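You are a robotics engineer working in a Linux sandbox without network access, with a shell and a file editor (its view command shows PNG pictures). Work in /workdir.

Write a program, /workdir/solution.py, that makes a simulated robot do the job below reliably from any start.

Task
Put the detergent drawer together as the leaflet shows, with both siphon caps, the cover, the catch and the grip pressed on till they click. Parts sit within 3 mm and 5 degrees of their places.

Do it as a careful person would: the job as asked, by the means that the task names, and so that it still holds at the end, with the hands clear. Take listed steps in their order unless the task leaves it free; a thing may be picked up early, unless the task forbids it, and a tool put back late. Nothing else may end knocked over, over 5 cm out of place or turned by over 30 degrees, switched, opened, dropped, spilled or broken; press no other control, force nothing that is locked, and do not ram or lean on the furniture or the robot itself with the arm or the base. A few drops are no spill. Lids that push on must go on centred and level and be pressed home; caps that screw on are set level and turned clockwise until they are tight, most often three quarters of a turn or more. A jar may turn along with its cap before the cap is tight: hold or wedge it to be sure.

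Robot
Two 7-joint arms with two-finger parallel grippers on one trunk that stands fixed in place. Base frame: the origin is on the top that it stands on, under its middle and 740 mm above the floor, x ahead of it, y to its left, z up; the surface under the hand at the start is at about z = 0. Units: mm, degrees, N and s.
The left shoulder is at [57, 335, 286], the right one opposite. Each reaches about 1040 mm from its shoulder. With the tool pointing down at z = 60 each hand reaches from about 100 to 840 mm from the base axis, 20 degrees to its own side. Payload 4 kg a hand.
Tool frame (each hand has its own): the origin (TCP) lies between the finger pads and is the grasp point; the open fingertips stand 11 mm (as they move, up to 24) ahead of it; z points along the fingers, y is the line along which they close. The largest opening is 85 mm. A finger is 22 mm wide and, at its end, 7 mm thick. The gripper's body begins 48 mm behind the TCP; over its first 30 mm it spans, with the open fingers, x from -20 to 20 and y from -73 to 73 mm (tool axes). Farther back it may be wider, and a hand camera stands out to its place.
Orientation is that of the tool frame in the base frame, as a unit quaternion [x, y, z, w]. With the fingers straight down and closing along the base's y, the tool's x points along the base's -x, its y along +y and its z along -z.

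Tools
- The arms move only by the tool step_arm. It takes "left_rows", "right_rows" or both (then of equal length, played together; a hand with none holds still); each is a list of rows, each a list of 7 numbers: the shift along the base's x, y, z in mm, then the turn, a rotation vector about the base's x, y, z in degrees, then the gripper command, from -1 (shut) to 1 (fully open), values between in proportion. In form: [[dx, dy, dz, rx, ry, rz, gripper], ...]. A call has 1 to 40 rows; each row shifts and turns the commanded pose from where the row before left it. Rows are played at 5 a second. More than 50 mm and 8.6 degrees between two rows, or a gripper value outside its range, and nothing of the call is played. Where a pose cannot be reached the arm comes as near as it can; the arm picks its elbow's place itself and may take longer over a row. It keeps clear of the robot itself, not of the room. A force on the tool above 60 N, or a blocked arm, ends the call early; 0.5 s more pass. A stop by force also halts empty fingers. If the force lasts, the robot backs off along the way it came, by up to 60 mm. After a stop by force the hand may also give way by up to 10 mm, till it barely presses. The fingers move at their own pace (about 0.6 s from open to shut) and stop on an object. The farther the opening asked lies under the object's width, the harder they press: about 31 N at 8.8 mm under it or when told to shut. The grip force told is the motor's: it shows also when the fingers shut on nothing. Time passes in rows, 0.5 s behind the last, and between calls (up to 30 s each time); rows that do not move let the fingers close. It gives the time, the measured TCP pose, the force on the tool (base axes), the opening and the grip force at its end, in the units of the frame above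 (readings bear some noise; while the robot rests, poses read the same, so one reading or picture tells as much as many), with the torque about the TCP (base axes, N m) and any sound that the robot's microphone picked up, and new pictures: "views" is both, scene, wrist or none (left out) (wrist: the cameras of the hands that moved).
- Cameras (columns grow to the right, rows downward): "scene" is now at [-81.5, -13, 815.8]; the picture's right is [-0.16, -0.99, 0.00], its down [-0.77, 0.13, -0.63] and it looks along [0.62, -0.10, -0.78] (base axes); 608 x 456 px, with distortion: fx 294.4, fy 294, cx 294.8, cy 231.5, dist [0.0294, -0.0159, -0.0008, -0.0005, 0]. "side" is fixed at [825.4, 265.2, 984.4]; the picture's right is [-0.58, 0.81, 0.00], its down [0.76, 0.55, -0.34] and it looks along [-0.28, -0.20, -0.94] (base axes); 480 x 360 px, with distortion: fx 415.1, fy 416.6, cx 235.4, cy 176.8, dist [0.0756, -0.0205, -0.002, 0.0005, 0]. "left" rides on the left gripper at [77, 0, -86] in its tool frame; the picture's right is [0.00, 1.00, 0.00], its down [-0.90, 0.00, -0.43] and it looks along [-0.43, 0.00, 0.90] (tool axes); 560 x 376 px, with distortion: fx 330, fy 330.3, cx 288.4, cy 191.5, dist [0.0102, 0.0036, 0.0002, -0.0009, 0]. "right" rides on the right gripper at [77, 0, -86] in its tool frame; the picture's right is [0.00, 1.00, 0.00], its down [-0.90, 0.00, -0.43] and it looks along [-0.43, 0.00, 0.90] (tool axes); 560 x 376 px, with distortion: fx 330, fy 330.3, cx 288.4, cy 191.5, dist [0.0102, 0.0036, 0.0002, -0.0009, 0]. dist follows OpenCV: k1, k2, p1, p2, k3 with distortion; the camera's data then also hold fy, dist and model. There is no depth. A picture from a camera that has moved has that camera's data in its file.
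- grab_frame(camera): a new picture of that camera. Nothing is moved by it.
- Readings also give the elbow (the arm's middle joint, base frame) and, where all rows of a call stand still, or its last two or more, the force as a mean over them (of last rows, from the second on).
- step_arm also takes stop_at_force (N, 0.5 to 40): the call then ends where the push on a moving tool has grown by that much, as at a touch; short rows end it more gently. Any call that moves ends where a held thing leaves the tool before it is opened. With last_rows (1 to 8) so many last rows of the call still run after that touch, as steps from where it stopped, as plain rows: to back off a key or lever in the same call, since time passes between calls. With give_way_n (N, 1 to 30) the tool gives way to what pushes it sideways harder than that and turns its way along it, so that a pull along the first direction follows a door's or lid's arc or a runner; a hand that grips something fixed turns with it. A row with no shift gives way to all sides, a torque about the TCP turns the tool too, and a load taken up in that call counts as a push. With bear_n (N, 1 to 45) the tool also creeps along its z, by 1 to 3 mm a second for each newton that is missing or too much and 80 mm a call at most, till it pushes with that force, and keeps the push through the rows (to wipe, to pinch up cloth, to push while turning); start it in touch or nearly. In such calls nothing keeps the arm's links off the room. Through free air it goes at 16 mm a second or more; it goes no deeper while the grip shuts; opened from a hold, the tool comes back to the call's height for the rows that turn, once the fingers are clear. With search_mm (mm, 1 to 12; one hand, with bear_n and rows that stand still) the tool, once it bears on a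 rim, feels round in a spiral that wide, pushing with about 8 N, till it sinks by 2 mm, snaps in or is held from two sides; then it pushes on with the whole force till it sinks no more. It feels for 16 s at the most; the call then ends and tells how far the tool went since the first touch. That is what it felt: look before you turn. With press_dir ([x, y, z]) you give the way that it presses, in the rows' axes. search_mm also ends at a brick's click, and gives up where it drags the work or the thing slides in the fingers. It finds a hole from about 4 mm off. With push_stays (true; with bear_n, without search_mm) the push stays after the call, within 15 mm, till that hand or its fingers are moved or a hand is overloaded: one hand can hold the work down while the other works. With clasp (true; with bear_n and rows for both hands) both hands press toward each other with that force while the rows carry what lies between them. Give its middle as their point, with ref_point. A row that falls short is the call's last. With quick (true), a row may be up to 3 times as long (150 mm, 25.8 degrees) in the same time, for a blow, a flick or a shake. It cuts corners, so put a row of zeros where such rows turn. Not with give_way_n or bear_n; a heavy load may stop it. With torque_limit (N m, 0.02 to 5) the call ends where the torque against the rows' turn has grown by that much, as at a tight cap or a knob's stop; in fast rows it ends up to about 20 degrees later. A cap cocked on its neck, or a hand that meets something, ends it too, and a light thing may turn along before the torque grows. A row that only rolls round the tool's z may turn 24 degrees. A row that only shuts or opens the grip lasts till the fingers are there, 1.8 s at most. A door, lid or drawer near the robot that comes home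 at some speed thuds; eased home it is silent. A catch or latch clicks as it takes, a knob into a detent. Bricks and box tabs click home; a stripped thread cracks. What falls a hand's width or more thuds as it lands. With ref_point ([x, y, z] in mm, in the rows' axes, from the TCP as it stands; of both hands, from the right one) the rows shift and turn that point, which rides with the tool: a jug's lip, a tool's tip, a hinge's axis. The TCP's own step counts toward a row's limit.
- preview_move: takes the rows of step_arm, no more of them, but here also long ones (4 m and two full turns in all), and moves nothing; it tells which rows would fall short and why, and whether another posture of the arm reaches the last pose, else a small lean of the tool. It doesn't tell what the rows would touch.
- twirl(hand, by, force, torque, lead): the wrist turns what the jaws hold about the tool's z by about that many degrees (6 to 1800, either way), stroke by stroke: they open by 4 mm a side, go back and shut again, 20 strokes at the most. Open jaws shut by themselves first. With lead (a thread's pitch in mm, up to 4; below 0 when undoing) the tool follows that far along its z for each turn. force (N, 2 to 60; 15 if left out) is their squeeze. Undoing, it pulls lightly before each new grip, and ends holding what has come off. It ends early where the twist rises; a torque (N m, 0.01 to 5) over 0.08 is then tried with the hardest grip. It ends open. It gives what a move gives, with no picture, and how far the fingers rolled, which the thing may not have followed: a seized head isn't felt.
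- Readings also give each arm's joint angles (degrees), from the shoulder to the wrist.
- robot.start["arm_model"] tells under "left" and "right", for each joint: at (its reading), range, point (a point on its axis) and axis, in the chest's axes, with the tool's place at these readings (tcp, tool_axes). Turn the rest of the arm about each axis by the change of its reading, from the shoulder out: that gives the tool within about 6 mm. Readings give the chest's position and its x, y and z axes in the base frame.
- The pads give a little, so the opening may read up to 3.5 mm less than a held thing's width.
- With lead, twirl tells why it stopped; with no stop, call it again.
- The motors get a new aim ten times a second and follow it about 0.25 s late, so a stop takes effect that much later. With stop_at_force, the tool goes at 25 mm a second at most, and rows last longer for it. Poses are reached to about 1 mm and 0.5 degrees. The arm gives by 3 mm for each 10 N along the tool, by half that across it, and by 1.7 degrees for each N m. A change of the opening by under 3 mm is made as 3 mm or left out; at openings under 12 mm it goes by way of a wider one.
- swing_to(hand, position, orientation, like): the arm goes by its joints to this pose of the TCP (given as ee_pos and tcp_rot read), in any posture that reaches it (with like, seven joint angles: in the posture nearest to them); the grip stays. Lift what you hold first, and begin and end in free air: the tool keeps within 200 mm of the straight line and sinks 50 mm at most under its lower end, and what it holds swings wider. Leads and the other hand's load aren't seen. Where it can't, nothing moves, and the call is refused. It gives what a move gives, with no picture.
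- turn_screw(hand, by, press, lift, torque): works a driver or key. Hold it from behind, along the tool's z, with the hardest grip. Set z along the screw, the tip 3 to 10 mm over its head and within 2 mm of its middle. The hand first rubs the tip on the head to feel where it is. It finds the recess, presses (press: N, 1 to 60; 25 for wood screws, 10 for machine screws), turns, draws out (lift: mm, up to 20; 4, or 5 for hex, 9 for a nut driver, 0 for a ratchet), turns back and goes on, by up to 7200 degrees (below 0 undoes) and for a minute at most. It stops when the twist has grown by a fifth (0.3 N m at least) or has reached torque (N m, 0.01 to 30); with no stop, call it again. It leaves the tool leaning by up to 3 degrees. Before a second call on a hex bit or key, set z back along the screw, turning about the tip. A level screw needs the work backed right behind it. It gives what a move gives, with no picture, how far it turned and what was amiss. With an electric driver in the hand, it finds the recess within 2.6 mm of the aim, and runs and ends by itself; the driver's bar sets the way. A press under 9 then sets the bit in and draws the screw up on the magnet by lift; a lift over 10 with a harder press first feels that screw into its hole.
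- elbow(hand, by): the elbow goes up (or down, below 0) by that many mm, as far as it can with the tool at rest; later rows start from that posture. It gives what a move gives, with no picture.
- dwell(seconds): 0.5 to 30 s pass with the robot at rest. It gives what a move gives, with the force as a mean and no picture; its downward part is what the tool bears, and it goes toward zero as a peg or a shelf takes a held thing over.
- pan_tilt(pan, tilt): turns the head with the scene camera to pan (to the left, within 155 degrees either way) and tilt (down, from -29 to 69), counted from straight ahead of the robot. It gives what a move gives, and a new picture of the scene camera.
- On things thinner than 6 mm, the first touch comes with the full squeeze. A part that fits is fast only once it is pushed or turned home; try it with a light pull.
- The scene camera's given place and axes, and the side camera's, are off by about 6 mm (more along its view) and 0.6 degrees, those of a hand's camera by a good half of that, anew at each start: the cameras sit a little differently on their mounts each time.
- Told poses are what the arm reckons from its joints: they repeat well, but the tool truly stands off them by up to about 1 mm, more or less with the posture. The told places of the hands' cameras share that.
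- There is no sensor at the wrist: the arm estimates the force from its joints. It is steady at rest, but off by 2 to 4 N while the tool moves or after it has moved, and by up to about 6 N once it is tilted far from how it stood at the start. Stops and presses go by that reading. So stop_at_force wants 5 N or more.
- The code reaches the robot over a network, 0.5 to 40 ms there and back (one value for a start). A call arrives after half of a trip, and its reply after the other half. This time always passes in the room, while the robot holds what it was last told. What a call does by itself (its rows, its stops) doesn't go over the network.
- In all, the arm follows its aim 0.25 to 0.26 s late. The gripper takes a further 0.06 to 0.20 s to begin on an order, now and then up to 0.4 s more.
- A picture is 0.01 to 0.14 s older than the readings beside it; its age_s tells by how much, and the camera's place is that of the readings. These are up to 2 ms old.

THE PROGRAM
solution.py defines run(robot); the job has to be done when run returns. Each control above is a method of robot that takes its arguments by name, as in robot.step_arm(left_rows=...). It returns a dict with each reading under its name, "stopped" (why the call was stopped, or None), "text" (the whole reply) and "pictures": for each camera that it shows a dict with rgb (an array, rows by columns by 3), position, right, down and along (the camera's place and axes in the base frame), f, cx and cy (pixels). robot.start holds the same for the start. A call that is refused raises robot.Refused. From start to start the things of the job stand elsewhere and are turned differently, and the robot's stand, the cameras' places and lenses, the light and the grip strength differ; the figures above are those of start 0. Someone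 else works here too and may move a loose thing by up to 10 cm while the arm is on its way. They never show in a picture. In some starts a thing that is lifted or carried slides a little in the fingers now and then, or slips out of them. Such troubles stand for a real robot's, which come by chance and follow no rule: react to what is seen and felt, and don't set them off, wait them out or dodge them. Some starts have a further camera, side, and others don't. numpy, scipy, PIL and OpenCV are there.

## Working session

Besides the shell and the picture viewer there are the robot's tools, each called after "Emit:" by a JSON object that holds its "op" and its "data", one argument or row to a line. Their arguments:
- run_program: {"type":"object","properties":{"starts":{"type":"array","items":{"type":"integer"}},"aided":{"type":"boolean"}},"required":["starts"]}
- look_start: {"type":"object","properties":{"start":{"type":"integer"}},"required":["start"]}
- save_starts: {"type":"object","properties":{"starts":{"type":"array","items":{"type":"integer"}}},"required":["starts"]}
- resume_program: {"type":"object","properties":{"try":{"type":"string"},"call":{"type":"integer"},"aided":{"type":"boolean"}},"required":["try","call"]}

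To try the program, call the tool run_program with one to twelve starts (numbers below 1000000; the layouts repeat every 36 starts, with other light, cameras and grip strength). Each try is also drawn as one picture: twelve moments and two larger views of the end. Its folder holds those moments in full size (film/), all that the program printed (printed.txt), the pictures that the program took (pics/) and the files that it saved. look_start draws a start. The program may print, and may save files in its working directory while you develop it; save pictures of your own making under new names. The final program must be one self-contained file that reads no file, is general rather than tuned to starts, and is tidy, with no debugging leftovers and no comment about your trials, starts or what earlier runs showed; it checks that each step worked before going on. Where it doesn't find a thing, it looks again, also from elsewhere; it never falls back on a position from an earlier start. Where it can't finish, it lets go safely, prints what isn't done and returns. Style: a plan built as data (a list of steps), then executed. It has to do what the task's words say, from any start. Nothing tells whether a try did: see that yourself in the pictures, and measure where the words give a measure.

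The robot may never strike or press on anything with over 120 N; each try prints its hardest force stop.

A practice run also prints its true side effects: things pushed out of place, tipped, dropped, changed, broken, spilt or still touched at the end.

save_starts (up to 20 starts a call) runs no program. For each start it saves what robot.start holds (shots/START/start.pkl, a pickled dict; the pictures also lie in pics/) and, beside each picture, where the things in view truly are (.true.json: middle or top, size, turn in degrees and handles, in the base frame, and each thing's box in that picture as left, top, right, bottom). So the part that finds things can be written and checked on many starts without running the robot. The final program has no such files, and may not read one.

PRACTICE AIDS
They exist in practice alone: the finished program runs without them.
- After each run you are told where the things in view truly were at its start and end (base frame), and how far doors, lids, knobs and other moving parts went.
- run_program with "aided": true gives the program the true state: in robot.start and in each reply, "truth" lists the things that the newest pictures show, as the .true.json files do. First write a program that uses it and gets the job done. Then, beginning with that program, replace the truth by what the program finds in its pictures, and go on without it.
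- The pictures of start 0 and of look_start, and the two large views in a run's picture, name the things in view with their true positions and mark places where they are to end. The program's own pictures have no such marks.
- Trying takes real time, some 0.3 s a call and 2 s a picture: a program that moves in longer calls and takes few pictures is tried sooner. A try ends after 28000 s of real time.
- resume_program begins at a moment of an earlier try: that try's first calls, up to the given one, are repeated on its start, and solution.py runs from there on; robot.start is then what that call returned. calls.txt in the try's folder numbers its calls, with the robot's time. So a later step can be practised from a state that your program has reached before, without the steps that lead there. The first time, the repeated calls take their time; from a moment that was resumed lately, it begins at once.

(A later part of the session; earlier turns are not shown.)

View /workdir/pics/a.png

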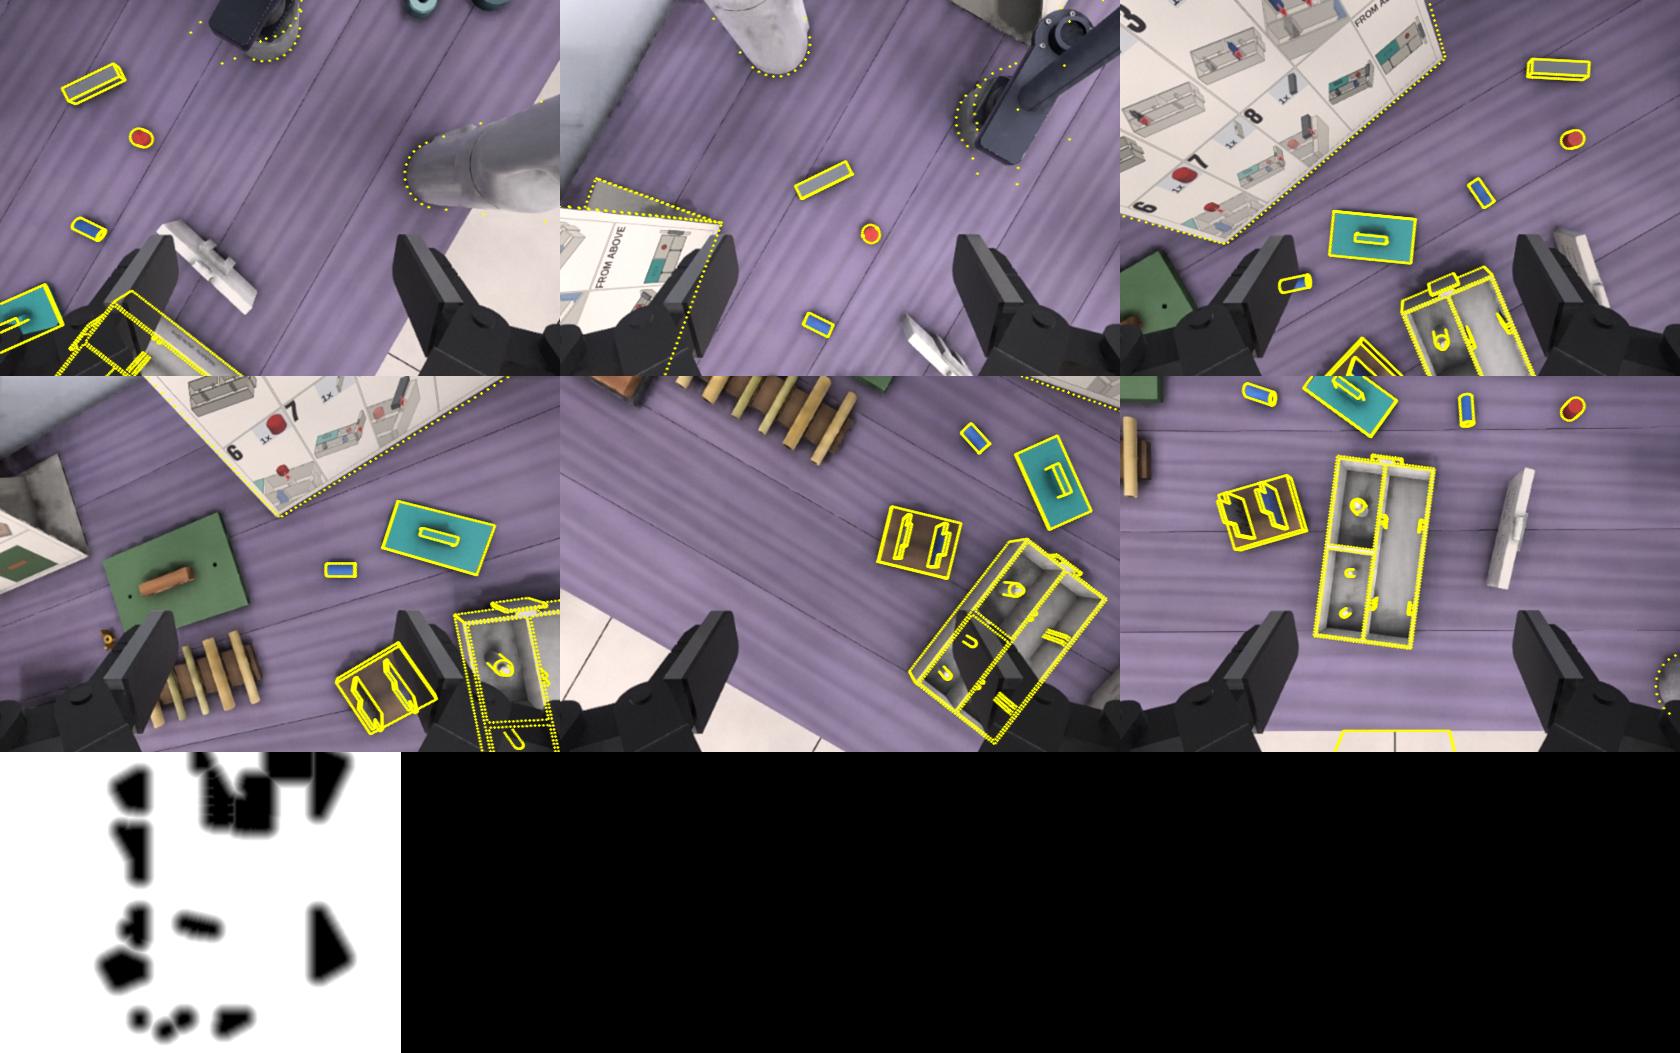

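```bash
cd /workdir && wc -l src/*.py dev/*.py && cat src/a_geom.py src/b_parts.py src/c_kin.py
```

```text
   168 src/a_geom.py
   132 src/b_parts.py
    75 src/c_kin.py
   253 src/d_vision.py
    85 src/e_rig.py
   143 src/f_room.py
   175 src/g_planner.py
   350 src/h_job.py
    34 src/i_plan.py
    13 dev/ba1.py
    17 dev/ba2.py
    20 dev/ba3.py
    40 dev/ba4.py
    33 dev/ba5.py
    24 dev/col.py
    34 dev/dbg.py
    13 dev/e1.py
    51 dev/e2.py
    42 dev/e3.py
    57 dev/e4.py
    41 dev/explib.py
    51 dev/lib.py
    98 dev/model0.py
    14 dev/mont.py
    10 dev/om.py
    22 dev/ortho.py
    13 dev/t1.py
    26 dev/t2.py
     8 dev/t3.py
     6 dev/t4.py
     6 dev/t5.py
    18 dev/t6.py
    10 dev/t7.py
    11 dev/t8.py
    11 dev/tr.py
  2104 total
"""Assembles a washing machine's detergent drawer with two arms.

The parts are found by fitting solid models to the cameras' pictures.  Each step of PLAN is carried out by
choosing a hand and a grasp that reach both the part and its seat (setting the part down in between where
none does), measuring part and seat once more just before they meet, and checking the outcome.
Lengths are in mm, angles in degrees, poses are 4 x 4 matrices in the base frame.
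"""
import copy
import functools
import itertools
from dataclasses import dataclass, field

import cv2
import numpy as np
from scipy import ndimage
from scipy.spatial.transform import Rotation


class Failed(Exception):
    """An attempt did not work; the step may be tried again."""


# ---------------------------------------------------------------- poses and solids

def pose(x=0.0, y=0.0, z=0.0, rx=0.0, ry=0.0, rz=0.0):
    """A shift, and a turn given as a rotation vector."""
    T = np.eye(4)
    T[:3, :3] = cv2.Rodrigues(np.radians([rx, ry, rz]))[0]
    T[:3, 3] = x, y, z
    return T


def inverse(T):
    out = np.eye(4)
    out[:3, :3] = T[:3, :3].T
    out[:3, 3] = -T[:3, :3].T @ T[:3, 3]
    return out


def apply(T, points):
    return np.asarray(points, float) @ T[:3, :3].T + T[:3, 3]


def shifted(T, by):
    out = T.copy()
    out[:3, 3] += by
    return out


def raised(T, by):
    return shifted(T, (0, 0, by))


def turn_between(A, B):
    """The rotation vector, in base axes, that turns pose A into pose B."""
    return Rotation.from_matrix(B[:3, :3] @ A[:3, :3].T).as_rotvec(degrees=True)


def norm(v, axis=-1):
    return np.linalg.norm(v, axis=axis)


def unit(v):
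    v = np.asarray(v, float)
    return v / np.maximum(norm(v)[..., None], 1e-9)


def angle(a, b):
    return np.degrees(np.arccos(np.clip(np.dot(unit(a), unit(b)), -1, 1)))


def heading(v):
    return np.degrees(np.arctan2(v[1], v[0]))


def wrap(degrees):
    return (np.asarray(degrees) + 180) % 360 - 180


class Solid:
    """A convex solid about (x, y), lofted through sections (z, half length, half width, corner radius)."""

    def __init__(self, x, y, sections, frame=None):
        smooth = 7 if sections[0][3] > 3 else 3 if sections[0][3] else 1
        rings = []
        for z, hx, hy, r in sections:
            ring = []
            for k, (sx, sy) in enumerate(((1, 1), (-1, 1), (-1, -1), (1, -1))):
                for a in np.radians(90 * k + 90 * (np.arange(smooth) + 0.5) / smooth):
                    ring.append((x + sx * (hx - r) + 1.003 * r * np.cos(a), y + sy * (hy - r) + 1.003 * r * np.sin(a), z))
            rings.append(ring)
        rings = apply(np.eye(4) if frame is None else frame, rings)
        up = np.array([0, 0, 1.0]) if frame is None else frame[:3, 2]
        following = np.roll(rings, -1, 1)
        sides = unit(np.cross(following[:-1] - rings[:-1], rings[1:] - rings[:-1]))
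        caps = np.broadcast_to(up, sides[:1].shape)
        bands = np.concatenate([-caps, sides, caps])
        self.corners = rings.reshape(-1, 3)
        self.normals = np.vstack([sides.reshape(-1, 3), -up, up])
        self.offsets = np.r_[(sides * rings[:-1]).sum(-1).ravel(), -up @ rings[0, 0], up @ rings[-1, 0]]
        self.edges = np.vstack([np.stack([rings, following, bands[:-1], bands[1:]], 2).reshape(-1, 4, 3),
                                np.stack([rings[:-1], rings[1:], np.roll(sides, 1, 1), sides], 2).reshape(-1, 4, 3)])

    def distance(self, points):
        """A lower bound of the distance to the solid, below zero inside."""
        return (points @ self.normals.T - self.offsets).max(-1)

    def hides(self, eye, points, margin=0.0):
        start = self.normals @ eye - self.offsets - margin
        slope = (points - eye) @ self.normals.T
        slope[np.abs(slope) < 1e-9] = 1e-9
        t = -start / slope
        enter = np.where(slope < 0, t, 0).max(1)
        leave = np.where(slope > 0, t, 1).min(1)
        return np.maximum(enter, 0) < np.minimum(leave, 1)


def block(x0, x1, y0, y1, z0, z1, radius=0.0, top=(0, 0), bottom=(0, 0), frame=None):
    """A box with rounded upright edges; top and bottom are chamfers: (inset along x, inset along y)."""
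    hx, hy = abs(x1 - x0) / 2, abs(y1 - y0) / 2

    def end(z, chamfer, inward):
        sections = [(z, hx - chamfer[0], hy - chamfer[1], max(radius - max(chamfer), min(radius, 0.3)))]
        return sections + [(z + inward * max(chamfer), hx, hy, radius)] * bool(max(chamfer))
    return Solid((x0 + x1) / 2, (y0 + y1) / 2, end(z0, bottom, 1) + end(z1, top, -1)[::-1], frame)


def rod(x, y, radius, z0, z1, chamfer=0.0):
    return block(x - radius, x + radius, y - radius, y + radius, z0, z1, radius, top=(chamfer, chamfer))


def edge_points(edges, spacing):
    """Points along edges (start, end, normals of the two faces), with their directions and those normals."""
    counts = np.ceil(norm(edges[:, 1] - edges[:, 0]) / spacing - 0.37).clip(1).astype(int)
    share = np.concatenate([(np.arange(n) + 0.5) / n for n in counts])[:, None]
    edges = np.repeat(edges, counts, 0)
    steps = (edges[:, 1] - edges[:, 0]) / np.repeat(counts, counts)[:, None]
    return edges[:, 0] + share * (edges[:, 1] - edges[:, 0]), steps, edges[:, 2:]


class Shape:
    """Convex solids joined into one thing, with points along its outward edges and along marks on its faces."""

    def __init__(self, *solids, spacing=2.0, marks=None):
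        self.solids = solids
        self.corners = np.vstack([s.corners for s in solids])
        self.low, self.high = self.corners.min(0), self.corners.max(0)
        self.middle = (self.low + self.high) / 2
        self.radius = norm(self.corners - self.middle).max()
        points, steps, faces = edge_points(np.vstack([s.edges for s in solids]), spacing)
        bare = np.min([self.distance(points + 0.2 * faces[:, k] - 0.06 * faces[:, 1 - k]) for k in (0, 1)], 0) > 0
        outline = [(points[bare], steps[bare], faces[bare])] + ([] if marks is None else [edge_points(marks, spacing / 2)])
        self.points, self.steps, self.faces = (np.concatenate(a) for a in zip(*outline))
        self.marked = np.arange(len(self.points)) >= bare.sum()
        self.sharp = (self.faces[:, 0] * self.faces[:, 1]).sum(1) < 0.6

    def distance(self, points):
        return np.min([s.distance(points) for s in self.solids], 0)

    def hides(self, eye, points, margin=0.0):
        return np.any([s.hides(eye, points, margin) for s in self.solids], 0)

    def seen_from(self, eye):
        """Which edge points show from eye."""
        facing = np.einsum("nkj,nj->nk", self.faces, unit(eye - self.points))
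        shown = (facing > 0).sum(1)
        index = np.flatnonzero(np.where(self.marked, facing[:, 0] > 0.25, (shown == 1) | (shown == 2) & self.sharp))
        return index[~self.hides(eye, self.points[index] + 0.15 * unit(self.faces[index].sum(1)))]


# ---------------------------------------------------------------- the parts and the gripper

# Colours as (log red / green, log blue / green), less those of the table top.
WHITE, GREY, BLUE = (-0.10, -0.23), (-0.13, -0.16), (-0.50, 0.28)
RED, TEAL, BROWN = (0.85, -0.28), (-0.85, -0.21), (0.11, -0.39)


@dataclass
class Pinch:
    """A place on a part where the fingers can close, along a heading in the part's frame."""
    point: tuple
    heading: float
    width: float
    depth: float
    cost: float = 0.0


@dataclass(eq=False)
class Kind:
    """A kind of thing.  Its frame is at the middle of its underside, z up as it sits in the drawer.

    It looks the same after each of so many turns about z, may also lie in the tipped poses, is given a berth
    by the arms, and is searched for by its outline at the height level (else at about its middle).
    """
    shape: Shape
    colours: list
    turns: int
    pinches: tuple = ()
    tipped: tuple = ()
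    berth: float = 0.0
    level: float = None
    rests: list = field(init=False)

    def __post_init__(self):
        self.rests = [raised(T, -apply(T, self.shape.corners)[:, 2].min()) for T in (np.eye(4), *self.tipped)]


@dataclass(eq=False)
class Thing:
    name: str
    kind: Kind
    pose: np.ndarray = None

    @property
    def middle(self):
        return apply(self.pose, self.kind.shape.middle)


def socket(solid):
    """The rim of a hole in a part's underside."""
    rim = solid.edges[(solid.edges[:, 2, 2] < -0.99)].copy()
    rim[:, 3] = rim[:, 2]
    return rim


def body_shape():
    walls = [block(-120, 120, 61.5, 64.8, 0, 50), block(-120, 120, -64.8, -61.5, 0, 50),
             block(-120, -117, -61.5, 61.5, 0, 50), block(117, 120, -61.5, 61.5, 0, 50),
             block(-117, 117, -1.5, 1.5, 0, 50), block(-3, 3, 1.5, 61.5, 0, 50), block(-117, 117, -61.5, 61.5, 0, 3)]
    rail = [block(120, 124.7, -10, 10, 0, 50), block(124.7, 128.3, -20, 20, 0, 50, top=(0.8, 2.5))]
    posts = [rod(-88, 31.5, 5, 0, 36, 1), rod(-32, 31.5, 5, 0, 36, 1), rod(60, 31.5, 9, 0, 40), rod(60, 31.5, 5, 40, 52, 1)]
    ribs = [block(x + 2.5 * side, x + 6.3 * side, y, y + 6, 0, 46) for x in (-70, 45) for side in (-1, 1) for y in (-61.5, -7.5)]
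    return Shape(*walls, *rail, *posts, *ribs, spacing=4)


def plate(colour):
    shape = Shape(block(-2, 2, -29.4, 29.4, 0, 44), block(-2, 2, -14, 14, 44, 66))
    return Kind(shape, [colour], 2, (Pinch((0, 0, 58), 0, 4, 7), Pinch((0, 0, 58), 90, 28, 7, 12)), (pose(ry=90),))


def round_pinches(height, width, depth):
    return tuple(Pinch((0, 0, height), a, width, depth) for a in range(0, 180, 15))


BODY = Kind(body_shape(), [WHITE], 1)
STAND = Kind(Shape(block(-50, 50, -40, 40, 0, 18)), [BROWN, BLUE, GREY], 2)
COMB, FLAP = plate(GREY), plate(BLUE)
CAP = Kind(Shape(rod(0, 0, 9, 0, 39, 1), marks=socket(rod(0, 0, 6, 0, 1))), [BLUE], 24,
           round_pinches(26, 18, 2), (pose(ry=90), pose(ry=180)))
COVER = Kind(Shape(block(-59.4, 59.4, -32, 32, 4.5, 7.5), block(-56, 56, -29, 29, 0, 4.5), block(-22, 22, -5, 5, 7.5, 26, 2)), [TEAL], 2,
             (Pinch((0, 0, 18), 90, 10, 7), Pinch((0, 0, 18), 0, 44, 7, 12)))
CATCH = Kind(Shape(rod(0, 0, 12, 0, 20, 1.5), marks=socket(rod(0, 0, 6, 0, 1))), [RED], 24,
             round_pinches(11, 24, 7), (pose(ry=90), pose(ry=180)))
PANEL = Kind(Shape(block(-7, 7, -78, 78, 0, 70, 2), block(-4, 4, -15, 15, 70, 80), block(-15, -7, 12, 26, 0, 50),
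                   block(-15, -7, -26, -12, 0, 50), block(-15, -7, -26, 26, 50, 55), spacing=3), [WHITE], 1,
             (Pinch((0, 0, 66), 0, 14, 8), Pinch((0, 0, 75), 90, 30, 3.5, 20)), (pose(ry=90),))
GRIP = Kind(Shape(block(-10, 10, -40, 40, 0, 16), marks=socket(block(-4.5, 4.5, -15.5, 15.5, 0, 1))), [GREY], 2,
            (Pinch((0, 0, 9), 0, 20, 6), Pinch((0, 0, 9), 90, 80, 6, 30)), (pose(ry=90), pose(ry=180)))
LEAFLET = Kind(Shape(block(-210, 210, 0, 2, 0, 300, frame=pose(y=-96.5, z=1, rx=-28)), block(-208, 208, -90, 96, 0, 3), spacing=8),
               [WHITE], 1, berth=8, level=2)
TRUNK = Kind(Shape(rod(0, 0, 52, 0, 70), block(-95, 95, -28, 28, 70, 170), block(-40, 20, -28, 28, 170, 720),
                   block(-150, 0, -80, 80, 720, 900), spacing=99), [WHITE], 1, berth=6)
COLUMN = Kind(Shape(rod(0, 0, 50, 0, 340), spacing=99), [WHITE], 1, berth=12)

NOMINAL_CAMERA = pose(77, 0, -85.35, -19.97, -19.97, 88.34)


def fingertip(opening):
    """How far the fingertips stand ahead of the tool's origin: the fingers swing on links."""
    return np.sqrt(57.15 ** 2 - (opening / 2 - 5.3) ** 2) - 32.7


def finger_shape(opening):
    """The fingers as the hand's camera sees them, with the clear edges of the pads as marks."""
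    inner, tip = opening / 2, fingertip(opening) + 1
    outer = inner + 6.6
    lines = np.array([[(11, outer, -36), (11, outer, -5)], [(11, inner + 1.5, -37.6), (11, outer, -37.6)],
                      [(11, inner + 1.5, -3.7), (11, outer - 1, -3.7)], [(-11, inner, -36), (-11, inner, -5)],
                      [(-7, inner, 0), (7, inner, 0)]]) + (0, 0, tip)
    lines = np.vstack([lines, lines * (1, -1, 1)])
    marks = np.concatenate([lines, np.broadcast_to(unit(NOMINAL_CAMERA[:3, 3]), lines.shape)], 1)
    solids = []
    for side in (-1, 1):
        solids += [block(-11, 11, side * inner, side * outer, tip - 38, tip),
                   block(-9, 9, side * outer, side * (inner + 15), tip - 40, tip - 8),
                   block(-14, 14, side * (inner + 2), side * (inner + 32), tip - 70, tip - 43),
                   block(-17, 17, side * max(inner - 8, 6), side * 70, -75, tip - 62)]
    return Shape(*solids, marks=marks)


def gripper_balls(opening, closed):
    """Balls (x, y, z, radius) that fill the hand, its fingers opened to opening and as long as when closed."""
    half, tip = opening / 2, fingertip(closed)
    side = [(x, half + 3.3, tip - z, 3.3) for x in (-8, -2.7, 2.7, 8) for z in (3, 9, 15, 22, 30)]
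    side += [(x, half + 8, tip - z, 7) for x in (-4, 4) for z in (15, 25, 35)]
    side += [(x, half + 16, tip - 50, 15) for x in (-5, 5)] + [(0, half / 2 + 32, -45, 20), (0, 52, -62, 22), (0, 20, -68, 24)]
    side += [(60, 28, -163, 28), (11, half, tip, 0), (-11, half, tip, 0), (11, half + 6.6, tip, 0), (-11, half + 6.6, tip, 0)]
    middle = [(0, 0, -85, 40), (0, 0, -120, 48), (0, 0, -165, 50), (80, 0, -106, 25), (93, 0, -106, 25), (50, 0, -125, 22),
              (-42, 0, -109, 27)]
    return np.vstack([side, np.array(side) * (1, -1, 1, 1), middle])


# ---------------------------------------------------------------- arm kinematics

def about_z(degrees):
    c, s = np.cos(np.radians(degrees)), np.sin(np.radians(degrees))
    return np.array([[c, -s, 0], [s, c, 0], [0, 0, 1]])


def about_y(degrees):
    c, s = np.cos(np.radians(degrees)), np.sin(np.radians(degrees))
    return np.array([[c, 0, s], [0, 1, 0], [-s, 0, c]])


class Chain:
    """The joints of one arm: shoulder (three), elbow, wrist (three)."""

    def __init__(self, model, chest):
        self.limits = np.array(model["range"], float)
        self.axes = unit(model["axis"]) @ chest[:3, :3].T
        self.points = apply(chest, model["point"])
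        self.tool = pose(*model["tcp"])
        self.tool[:3, :3] = Rotation.from_matrix(np.array(model["tool_axes"]).T).as_matrix()
        self.tool = chest @ self.tool
        self.tool, self.points, self.axes = self.forward(-np.array(model["at"]))
        self.signs = np.sign(self.axes[np.arange(7), [2, 1, 2, 1, 2, 1, 2]])
        self.shoulder = np.r_[self.points[0, :2], self.points[1, 2]]
        self.upper, self.fore, self.hand = np.diff(np.r_[self.points[1::2, 2], self.tool[2, 3]])

    def forward(self, joints):
        """The tool's pose, and a point on each joint's axis with its direction."""
        R, t, points, axes = np.eye(3), np.zeros(3), [], []
        for axis, point, q in zip(self.axes, self.points, np.radians(joints)):
            points.append(R @ point + t)
            axes.append(R @ axis)
            R = R @ cv2.Rodrigues(axis * q)[0]
            t = points[-1] - R @ point
        T = np.eye(4)
        T[:3, :3], T[:3, 3] = R, t
        return T @ self.tool, np.array(points), np.array(axes)

    def follow(self, joints, goal, rounds=3, keep=None):
        """The joints that reach goal with the least motion from these; joint number keep stays."""
        joints = np.array(joints, float)
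        for _ in range(rounds):
            T, points, axes = self.forward(joints)
            J = np.hstack([np.cross(axes, T[:3, 3] - points) / 300, axes]).T
            if keep is not None:
                J[:, keep] = 0
            error = np.r_[(goal[:3, 3] - T[:3, 3]) / 300, cv2.Rodrigues(goal[:3, :3] @ T[:3, :3].T)[0].ravel()]
            joints += np.degrees(J.T @ np.linalg.solve(J @ J.T + 1e-4 * np.eye(6), error))
        return joints

    def posture(self, goal, swivel):
        """Nearly the joints that reach goal with the elbow up and the upper arm rolled by swivel, or None."""
        reach = goal[:3, 3] - self.hand * goal[:3, 2] - self.shoulder
        bend = (reach @ reach - self.upper ** 2 - self.fore ** 2) / (2 * self.upper * self.fore)
        if abs(bend) >= 1:
            return None
        bend = np.degrees(np.arccos(bend))
        v = about_z(swivel) @ ([0, 0, self.upper] + about_y(bend)[:, 2] * self.fore)
        ahead = reach[:2] @ reach[:2] - v[1] ** 2
        if ahead < 100:
            return None
        first = wrap(heading(reach) - heading((np.sqrt(ahead), v[1])))
        second = heading((reach[2], np.sqrt(ahead))) - heading((v[2], v[0]))
        R = (about_z(first) @ about_y(second) @ about_z(swivel) @ about_y(bend)).T @ goal[:3, :3] @ self.tool[:3, :3].T
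        side = 1 if R[0, 2] > -0.5 * np.hypot(R[0, 2], R[1, 2]) else -1
        wrist = heading(side * R[:2, 2]), side * angle(R[:, 2], (0, 0, 1)), heading(side * R[2, :2] * (-1, 1))
        return np.r_[first, second, swivel, bend, wrist] * self.signs

    def slack(self, joints):
        """How far the joints are from their nearest limit, or from a stretched elbow or wrist."""
        return min((joints - self.limits[:, 0]).min(), (self.limits[:, 1] - joints).min(),
                   joints[3] - 12, abs(joints[5]) - 6)
```

```bash
cd /workdir && cat src/d_vision.py src/e_rig.py
```

```text
# ---------------------------------------------------------------- seeing

def camera_pose(picture):
    T = pose(*picture["position"])
    T[:3, :3] = Rotation.from_matrix(np.stack([picture["right"], picture["down"], picture["along"]], 1)).as_matrix()
    return T


class View:
    """A picture, its camera's pose, and the fingers (shape and pose) that stand in it."""

    def __init__(self, picture, mounting=np.eye(4), fingers=None):
        self.lens, self.fingers = picture, fingers
        self.pose = camera_pose(picture) @ mounting
        self.eye = self.pose[:3, 3]
        rgb = np.asarray(picture["rgb"], np.float32)
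        self.size = np.array(rgb.shape[1::-1])
        self.image = cv2.GaussianBlur(255 * (rgb / 255) ** 0.7, (0, 0), 0.7)
        self.grain = max(np.percentile(norm(self.image[1:] - self.image[:-1]), 40), 0.8)
        light = np.log(cv2.GaussianBlur(rgb, (0, 0), 0.8) + 8)
        self.tint = light[..., ::2] - light[..., 1:2]
        self.table = np.zeros(2, np.float32)
        self.open = np.ones(rgb.shape[:2], np.float32)
        self.open = self.past([fingers] if fingers else [])

    def past(self, among):
        """The part of the picture that these shapes, at their poses, leave open."""
        mask = np.ones_like(self.open)
        for shape, T in among:
            for solid in shape.solids:
                corners = self.pixels(apply(T, solid.corners)).clip(-2000, 2000)
                cv2.fillConvexPoly(mask, cv2.convexHull(corners.astype(np.int32)), 0)
        return self.open * cv2.erode(mask, np.ones((5, 5)))

    def pixels(self, points):
        x, y, z = np.moveaxis((points - self.eye) @ self.pose[:3, :3], -1, 0)
        z = np.maximum(z, 0.25 * np.hypot(x, y) + 1e-6)
        x, y = x / z, y / z
        k1, k2, p1, p2 = self.lens["dist"][:4]
        r = np.minimum(x * x + y * y, 2.5)
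        bulge = 1 + k1 * r + k2 * r * r
        return np.stack([self.lens["f"] * (x * bulge + 2 * p1 * x * y + p2 * (r + 2 * x * x)) + self.lens["cx"],
                         self.lens["fy"] * (y * bulge + 2 * p2 * x * y + p1 * (r + 2 * y * y)) + self.lens["cy"]], -1)

    def sample(self, layer, points):
        """A layer of the picture at a grid of points; zero outside the picture."""
        return cv2.remap(layer, np.atleast_3d(self.pixels(points)).astype(np.float32), None, cv2.INTER_LINEAR)

    def shows(self, points):
        return self.sample(self.open, np.reshape(points, (1, -1, 3)))[0] > 0.9

    def likeness(self, colours):
        """How much each pixel is of one of these colours, from 0 to 1."""
        tint, likeness = self.tint - self.table, np.zeros_like(self.open)
        for red, blue in colours:
            along, across = (tint @ np.float32(axis) / (red * red + blue * blue) for axis in ((red, blue), (-blue, red)))
            likeness = np.maximum(likeness, np.minimum(np.minimum(along - 0.35, 1.8 - along) / 0.25, (0.45 - abs(across)) / 0.15))
        return np.minimum(likeness, 1)

    def bare(self):
        """How much each pixel is of the table's colour, from 0 to 1."""
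        return np.clip(2.5 - norm(self.tint - self.table) / 0.035, 0, 1).astype(np.float32)


def commonest_tint(view, points, expected=None):
    tints = view.sample(view.tint, points[None])[0][view.shows(points)]
    if expected is not None:
        tints = np.vstack([tints[norm(tints - expected) < 0.17], expected])
    counts, *bins = np.histogram2d(*tints.T, [np.arange(-0.6, 0.8, 0.01)] * 2)
    counts = ndimage.gaussian_filter(counts, 1.5)
    peak = [b[i] for b, i in zip(bins, np.unravel_index(counts.argmax(), counts.shape))]
    return np.median(tints[norm(tints - peak) < 0.05], 0)


@dataclass
class Fit:
    """A pose with its evidence: the share of the expected edges that show, and their length in pixels."""
    pose: np.ndarray
    support: float
    length: float

    @property
    def score(self):
        return (self.support - 0.45) * self.length


def edges_near(shape, T, view, reach, among, index=None):
    """For the edge points that view should show: the nearest edge in the picture, its offset and weight."""
    if index is None:
        index = shape.seen_from(apply(inverse(T), view.eye))
        for other, at in [*among, *[view.fingers] * bool(view.fingers)]:
            if len(index):
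                index = index[~other.hides(apply(inverse(at), view.eye), apply(inverse(at) @ T, shape.points[index]), 0.8)]
    at = view.pixels(apply(T, shape.points[index]))
    inside = ((at > 5) & (at < view.size - 6)).all(1)
    index, at = index[inside], at[inside]
    if not len(index):
        return None
    step = view.pixels(apply(T, shape.points[index] + shape.steps[index])) - at
    along = unit(step)
    across = along[:, ::-1] * (-1, 1)
    offsets = np.arange(-reach - 1, reach + 1.01, 0.5)
    lines = at[:, None] + offsets[:, None] * across[:, None]
    profile = np.mean([cv2.remap(view.image, (lines + a * along[:, None]).astype(np.float32), None, cv2.INTER_CUBIC,
                                 borderMode=cv2.BORDER_REPLICATE) for a in (-1.5, 0, 1.5)], 0)
    slope = norm(profile[:, 2:] - profile[:, :-2])
    before, here, after, offsets = slope[:, :-2], slope[:, 1:-1], slope[:, 2:], offsets[2:-2]
    peaks = np.where((here >= before) & (here > after), here * np.exp(-(offsets / reach) ** 2), 0)
    best = np.arange(len(index)), peaks.argmax(1)
    offset = offsets[best[1]] + 0.25 * (before[best] - after[best]) / np.minimum(before[best] - 2 * here[best] + after[best], -1e-6)
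    strength = np.where(peaks[best] > 0, here[best], 0)
    offset = offset.clip(-reach, reach)
    return dict(view=view, points=shape.points[index], found=at + offset[:, None] * across, across=across, offset=offset,
                length=norm(step), clear=np.clip(strength / view.grain / 2 - 1, 0, 1), strong=np.clip(strength / 25, 0, 1))


def fit(shape, start, views, give, frame=None, reaches=(6, 3, 2, 2), among=(), index=None):
    """Moves shape from start onto the edges in the views; give is how far it may go along and about frame's axes."""
    frame = pose(*apply(start, shape.middle)) if frame is None else frame
    local, move, give = inverse(frame) @ start, np.zeros(6), np.asarray(give, float)

    def misfit(move, edges):
        T = frame @ pose(*move) @ local
        return np.concatenate([((e["view"].pixels(apply(T, e["points"])) - e["found"]) * e["across"]).sum(1) for e in edges])

    for reach in reaches:
        edges = [e for view in views if (e := edges_near(shape, frame @ pose(*move) @ local, view, reach, among, index))]
        if not edges:
            return Fit(start, 0.0, 0.0)
        length, clear, strong = (np.concatenate([e[key] for e in edges]) for key in ("length", "clear", "strong"))
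        trust = length * clear * strong / max(length.sum(), 100) * 400 / reach
        for _ in range(4):
            error = misfit(move, edges)
            J = np.stack([misfit(move + 0.01 * step, edges) - error for step in np.eye(6)], 1) * 100
            weight = trust / (1 + (error / (0.25 * reach)) ** 2)
            move = move - np.linalg.solve(J.T @ (J * weight[:, None]) + np.diag(give ** -2), J.T @ (error * weight) + move / give ** 2)
    agree = clear * np.clip(2 - abs(misfit(move, edges)) / 0.6, 0, 1)
    return Fit(frame @ pose(*move) @ local, float(agree @ length / length.sum()), float(length.sum()))


def calibrate(picture, opening):
    """How a hand's camera sits off its told pose, from where it sees its own fingers."""
    view, fingers = View(picture), finger_shape(opening)
    tool, marks = view.pose @ inverse(NOMINAL_CAMERA), np.flatnonzero(fingers.marked)
    slope = np.hypot(*[norm(cv2.Sobel(view.image, -1, *order)) for order in ((1, 0), (0, 1))])
    slope = cv2.GaussianBlur(slope.clip(0, 150), (0, 0), 1)
    shifts = np.array(list(itertools.product(np.arange(-8, 8.1, 0.5), np.arange(-8, 8.1, 0.5), np.arange(-12, 12.1, 1.5))))
    shifts = shifts @ view.pose[:3, :3].T
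    seen = view.sample(slope, apply(tool, fingers.points[marks]) + shifts[:, None]).mean(1)
    found = fit(fingers, shifted(tool, shifts[seen.argmax()]), [view], (5, 5, 5, 0.3, 0.3, 0.3), view.pose, (3, 2, 2), index=marks)
    return inverse(NOMINAL_CAMERA) @ inverse(found.pose) @ view.pose, found.support


def outline_template(shape, T, level, eyes, cell):
    """What the outlines seen from all eyes enclose of the plane at height level (above 0), and a rim round it (below 0)."""
    corners = apply(T, shape.corners)
    corners[:, :2] -= apply(T, shape.middle)[:2]
    outlines = [corners[:, :2] + (level - corners[:, 2:]) * (eye[:2] - corners[:, :2]) / (eye[2] - corners[:, 2:]) for eye in eyes]
    half = int((min(abs(o).max() for o in outlines) + 10) / cell) + 1
    inside = np.ones((2 * half + 1,) * 2, np.float32)
    for outline in outlines:
        inside *= cv2.fillConvexPoly(inside * 0, cv2.convexHull(((outline / cell + half) * 16).astype(np.int32)), 1, cv2.LINE_8, 4)
    rim = cv2.dilate(inside, np.ones((3, 3)), iterations=int(7 / cell)) - inside
    return inside / inside.sum() - rim / rim.sum()


def outline_matches(kind, rest, views, centre, extent, yaws, count=1, among=(), bounds=()):
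    """The poses of that rest, within extent of centre, whose outline best fits the kind's colour in all views."""
    near = extent < 40
    level = kind.level or min(apply(rest, kind.shape.middle)[2], apply(rest, kind.shape.corners)[:, 2].mean())
    cell = (1.0 if near else 2.0) * (1 if kind.shape.radius < 60 else 2)
    steps = np.arange(-int((extent + kind.shape.radius + 15) / cell), int((extent + kind.shape.radius + 15) / cell) + 1) * cell
    grid = np.stack(np.broadcast_arrays(steps + centre[0], steps[:, None] + centre[1], level), -1)
    seen = np.array([view.sample(view.past(among), grid) > 0.9 for view in views])
    like = np.array([view.sample(view.likeness(kind.colours), grid) for view in views])
    hull = np.where(seen.any(0), np.where(seen, like, 1).min(0), 0.3).astype(np.float32)
    eyes = [view.eye - (*centre[:2], 0) for view in views if near and view.shows((*centre[:2], level))[0]] or [np.array([0, 0, 1e5])]
    turned = [pose(rz=yaw) @ rest for yaw in yaws]
    scores = np.array([cv2.filter2D(hull, -1, outline_template(kind.shape, T, level, eyes, cell), borderType=cv2.BORDER_REPLICATE)
                       for T in turned])
    best = np.where(norm(grid[..., :2] - centre[:2]) <= extent, scores.max(0), -1)
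    for side, offset in bounds:
        best[grid @ side > offset - 25] = -1
    matches = []
    for _ in range(count):
        at = np.unravel_index(best.argmax(), best.shape)
        if best[at] > 0.25:
            T = turned[scores[:, at[0], at[1]].argmax()]
            matches.append(shifted(T, (*(grid[at] - apply(T, kind.shape.middle))[:2], 0)))
        best[norm(grid - grid[at]) < 0.6 * kind.shape.radius] = -1
    return matches


def colour_share(kind, T, views):
    """How much of the thing's middle has its colour, in the views that show it."""
    inner = apply(T, (kind.shape.points + kind.shape.middle) / 2)
    like = np.concatenate([view.sample(view.likeness(kind.colours), inner[None])[0][view.shows(inner)] for view in views])
    return like.mean() if len(like) else 0.0


def spun(T, shape, degrees):
    """T turned about the upright through the shape's middle."""
    middle = pose(*apply(T, shape.middle))
    return middle @ pose(rz=degrees) @ inverse(middle) @ T


def settle(kind, guess, views, among=()):
    """The fit of a thing that rests near guess."""
    shape = kind.shape
    views = [view for view in views if view.shows(apply(guess, shape.points)).mean() > 0.25]
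    if not views:
        return Fit(guess, 0.0, 0.0)
    spin = 0 if kind.turns > 2 and abs(guess[2, 2]) > 0.9 else 12
    starts = outline_matches(kind, guess, views, apply(guess, shape.middle), 16, range(-spin, spin + 1, 3)) + [guess]
    found = max((fit(shape, T, views, (8, 8, 1, 0.3, 0.3, spin + 0.1), among=among) for T in starts), key=lambda f: f.score)
    if len(views) > 1:
        each = [fit(shape, found.pose, [view], (2, 2, 1, 0.3, 0.3, 0.5), reaches=(3, 2), among=among) for view in views]
        length = sum(f.length for f in each)
        found = Fit(found.pose, sum(f.support * f.length for f in each) / max(length, 1), length)
    return found if colour_share(kind, found.pose, views) > 0.5 else Fit(guess, 0.0, 0.0)


def search(kind, rests, views, centre, extent, among, bounds):
    """All fits of a kind of thing that rests within extent of centre."""
    fits = []
    for rest in rests:
        upright = abs(rest[2, 2]) > 0.9
        yaws = [0] if upright and kind.turns > 2 else range(0, 180, 10)
        for T in outline_matches(kind, rest, views, centre, extent, yaws, 4, among, bounds):
            for turn in (0,) if upright and kind.turns > 1 else (0, 180):
                fits.append(settle(kind, spun(T, kind.shape, turn), views, among))
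    return fits


def fit_against_table(shape, start, views):
    """Fits only the outline that a large thing has against the table, whatever is printed on it."""
    outlines = [copy.copy(view) for view in views]
    for view in outlines:
        view.image = np.dstack([cv2.GaussianBlur(cv2.medianBlur(view.bare(), 5), (0, 0), 1) * 100] * 3)
    return fit(shape, start, outlines, (40, 40, 1, 0.3, 0.3, 10), reaches=(40, 20, 10, 5)).pose


def hollow(kind, T, view):
    """How clearly view shows the socket in the underside of a part at T, from 0 to 1; None if it cannot."""
    shape = kind.shape
    index = shape.seen_from(apply(inverse(T), view.eye))
    index = index[shape.marked[index]]
    if angle(view.eye - T[:3, 3], -T[:3, 2]) > 62 or view.shows(apply(T, shape.points[index])).mean() < 0.8:
        return None
    edges = edges_near(shape, T, view, 3, (), index)
    return float(np.mean(edges["strong"] * edges["clear"] * (abs(edges["offset"]) < 2.5)))


# ---------------------------------------------------------------- the robot

class Arm:
    """One arm: its readings, its camera's calibration, and what it holds."""

    def __init__(self, name, start):
        chest = pose(*start["chest position"])
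        chest[:3, :3] = np.array(start["chest axes"]).T
        self.name, self.chain = name, Chain(start["arm_model"][name], chest)
        self.offset, self.asked = np.zeros(3), 85.0
        self.mounting = self.table = None
        self.load = self.held = self.held_width = None
        self.read(start)

    def read(self, reply):
        self.joints = np.array(reply[self.name + "_joint angles"], float)
        self.opening = float(reply[self.name + "_grip_width"])
        self.force = np.array(reply[self.name + "_ft_force"], float)
        self.tool = pose(*(self.offset + reply[self.name + "_ee_pos"]))
        self.tool[:3, :3] = Rotation.from_quat(reply[self.name + "_tcp_rot"]).as_matrix()

    def links(self, joints):
        """The tool's pose, and balls that fill the upper arm (the first five), the forearm and the wrist."""
        tool, points, _ = self.chain.forward(joints)
        shoulder, elbow, wrist = points[1::2]
        centres = np.vstack([np.linspace(shoulder, elbow, 6)[1:], np.linspace(elbow, wrist, 6)[1:],
                             np.linspace(wrist, apply(tool, (0, 0, -200)), 3)[1:]])
        return tool, np.c_[centres, np.full(len(centres), 52.0)]


class Rig:
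    """The robot's calls.  Each move notices when a held part is gone."""

    def __init__(self, robot):
        self.robot = robot
        self.arms = [Arm(name, robot.start) for name in ("left", "right")]
        self.clicks = 0

    def call(self, tool, **arguments):
        reply = getattr(self.robot, tool)(**arguments)
        self.clicks += "click" in reply["text"].lower()
        trace(tool, reply)  #DBG
        for arm in self.arms:
            arm.read(reply)
        for arm in self.arms:
            if arm.load and arm.opening < 0.5 * arm.held_width:
                lost, arm.load = arm.load, None
                lost.pose = arm.tool @ arm.held
                raise Failed(f"the {lost.name} has left the fingers")
        return reply

    def step(self, arm, goal, pace=20.0, rest=0, **options):
        """Moves the tool straight to goal by pace mm a row; tells whether something stopped it."""
        shift, turn = goal[:3, 3] - arm.tool[:3, 3], turn_between(arm.tool, goal)
        count = int(np.clip(np.ceil(max(norm(shift) / pace, norm(turn) / 5)), 1, 40 - rest))
        rows = np.zeros((count + rest, 7))
        rows[:count, :6], rows[:, 6] = np.r_[shift, turn] / count, arm.asked / 42.5 - 1
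        return bool(self.call("step_arm", **{arm.name + "_rows": rows.tolist()}, **options)["stopped"])

    def swing(self, arm, joints):
        goal = arm.chain.forward(joints)[0]
        try:
            self.call("swing_to", hand=arm.name, position=goal[:3, 3].tolist(), like=joints.tolist(),
                      orientation=Rotation.from_matrix(goal[:3, :3]).as_quat().tolist())
        except self.robot.Refused as refusal:  #DBG
            note("refused", refusal, arm.joints, joints)  #DBG
            self.step(arm, goal)  #DBG
        except self.robot.Refused:
            self.step(arm, goal)
        if norm(arm.tool[:3, 3] - goal[:3, 3]) > 8 or norm(turn_between(arm.tool, goal)) > 4:
            raise Failed(f"the {arm.name} arm did not get there")

    def set_fingers(self, arm, opening):
        if opening != arm.asked:
            arm.asked = opening
            self.step(arm, arm.tool)

    def picture(self, arm):
        self.call("dwell", seconds=0.5)
        picture = self.robot.grab_frame(camera=arm.name)["pictures"][arm.name]
        shift = (camera_pose(picture) @ inverse(NOMINAL_CAMERA) - arm.tool)[:3, 3]
        arm.offset, arm.tool = arm.offset + shift, shifted(arm.tool, shift)
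        return picture
```

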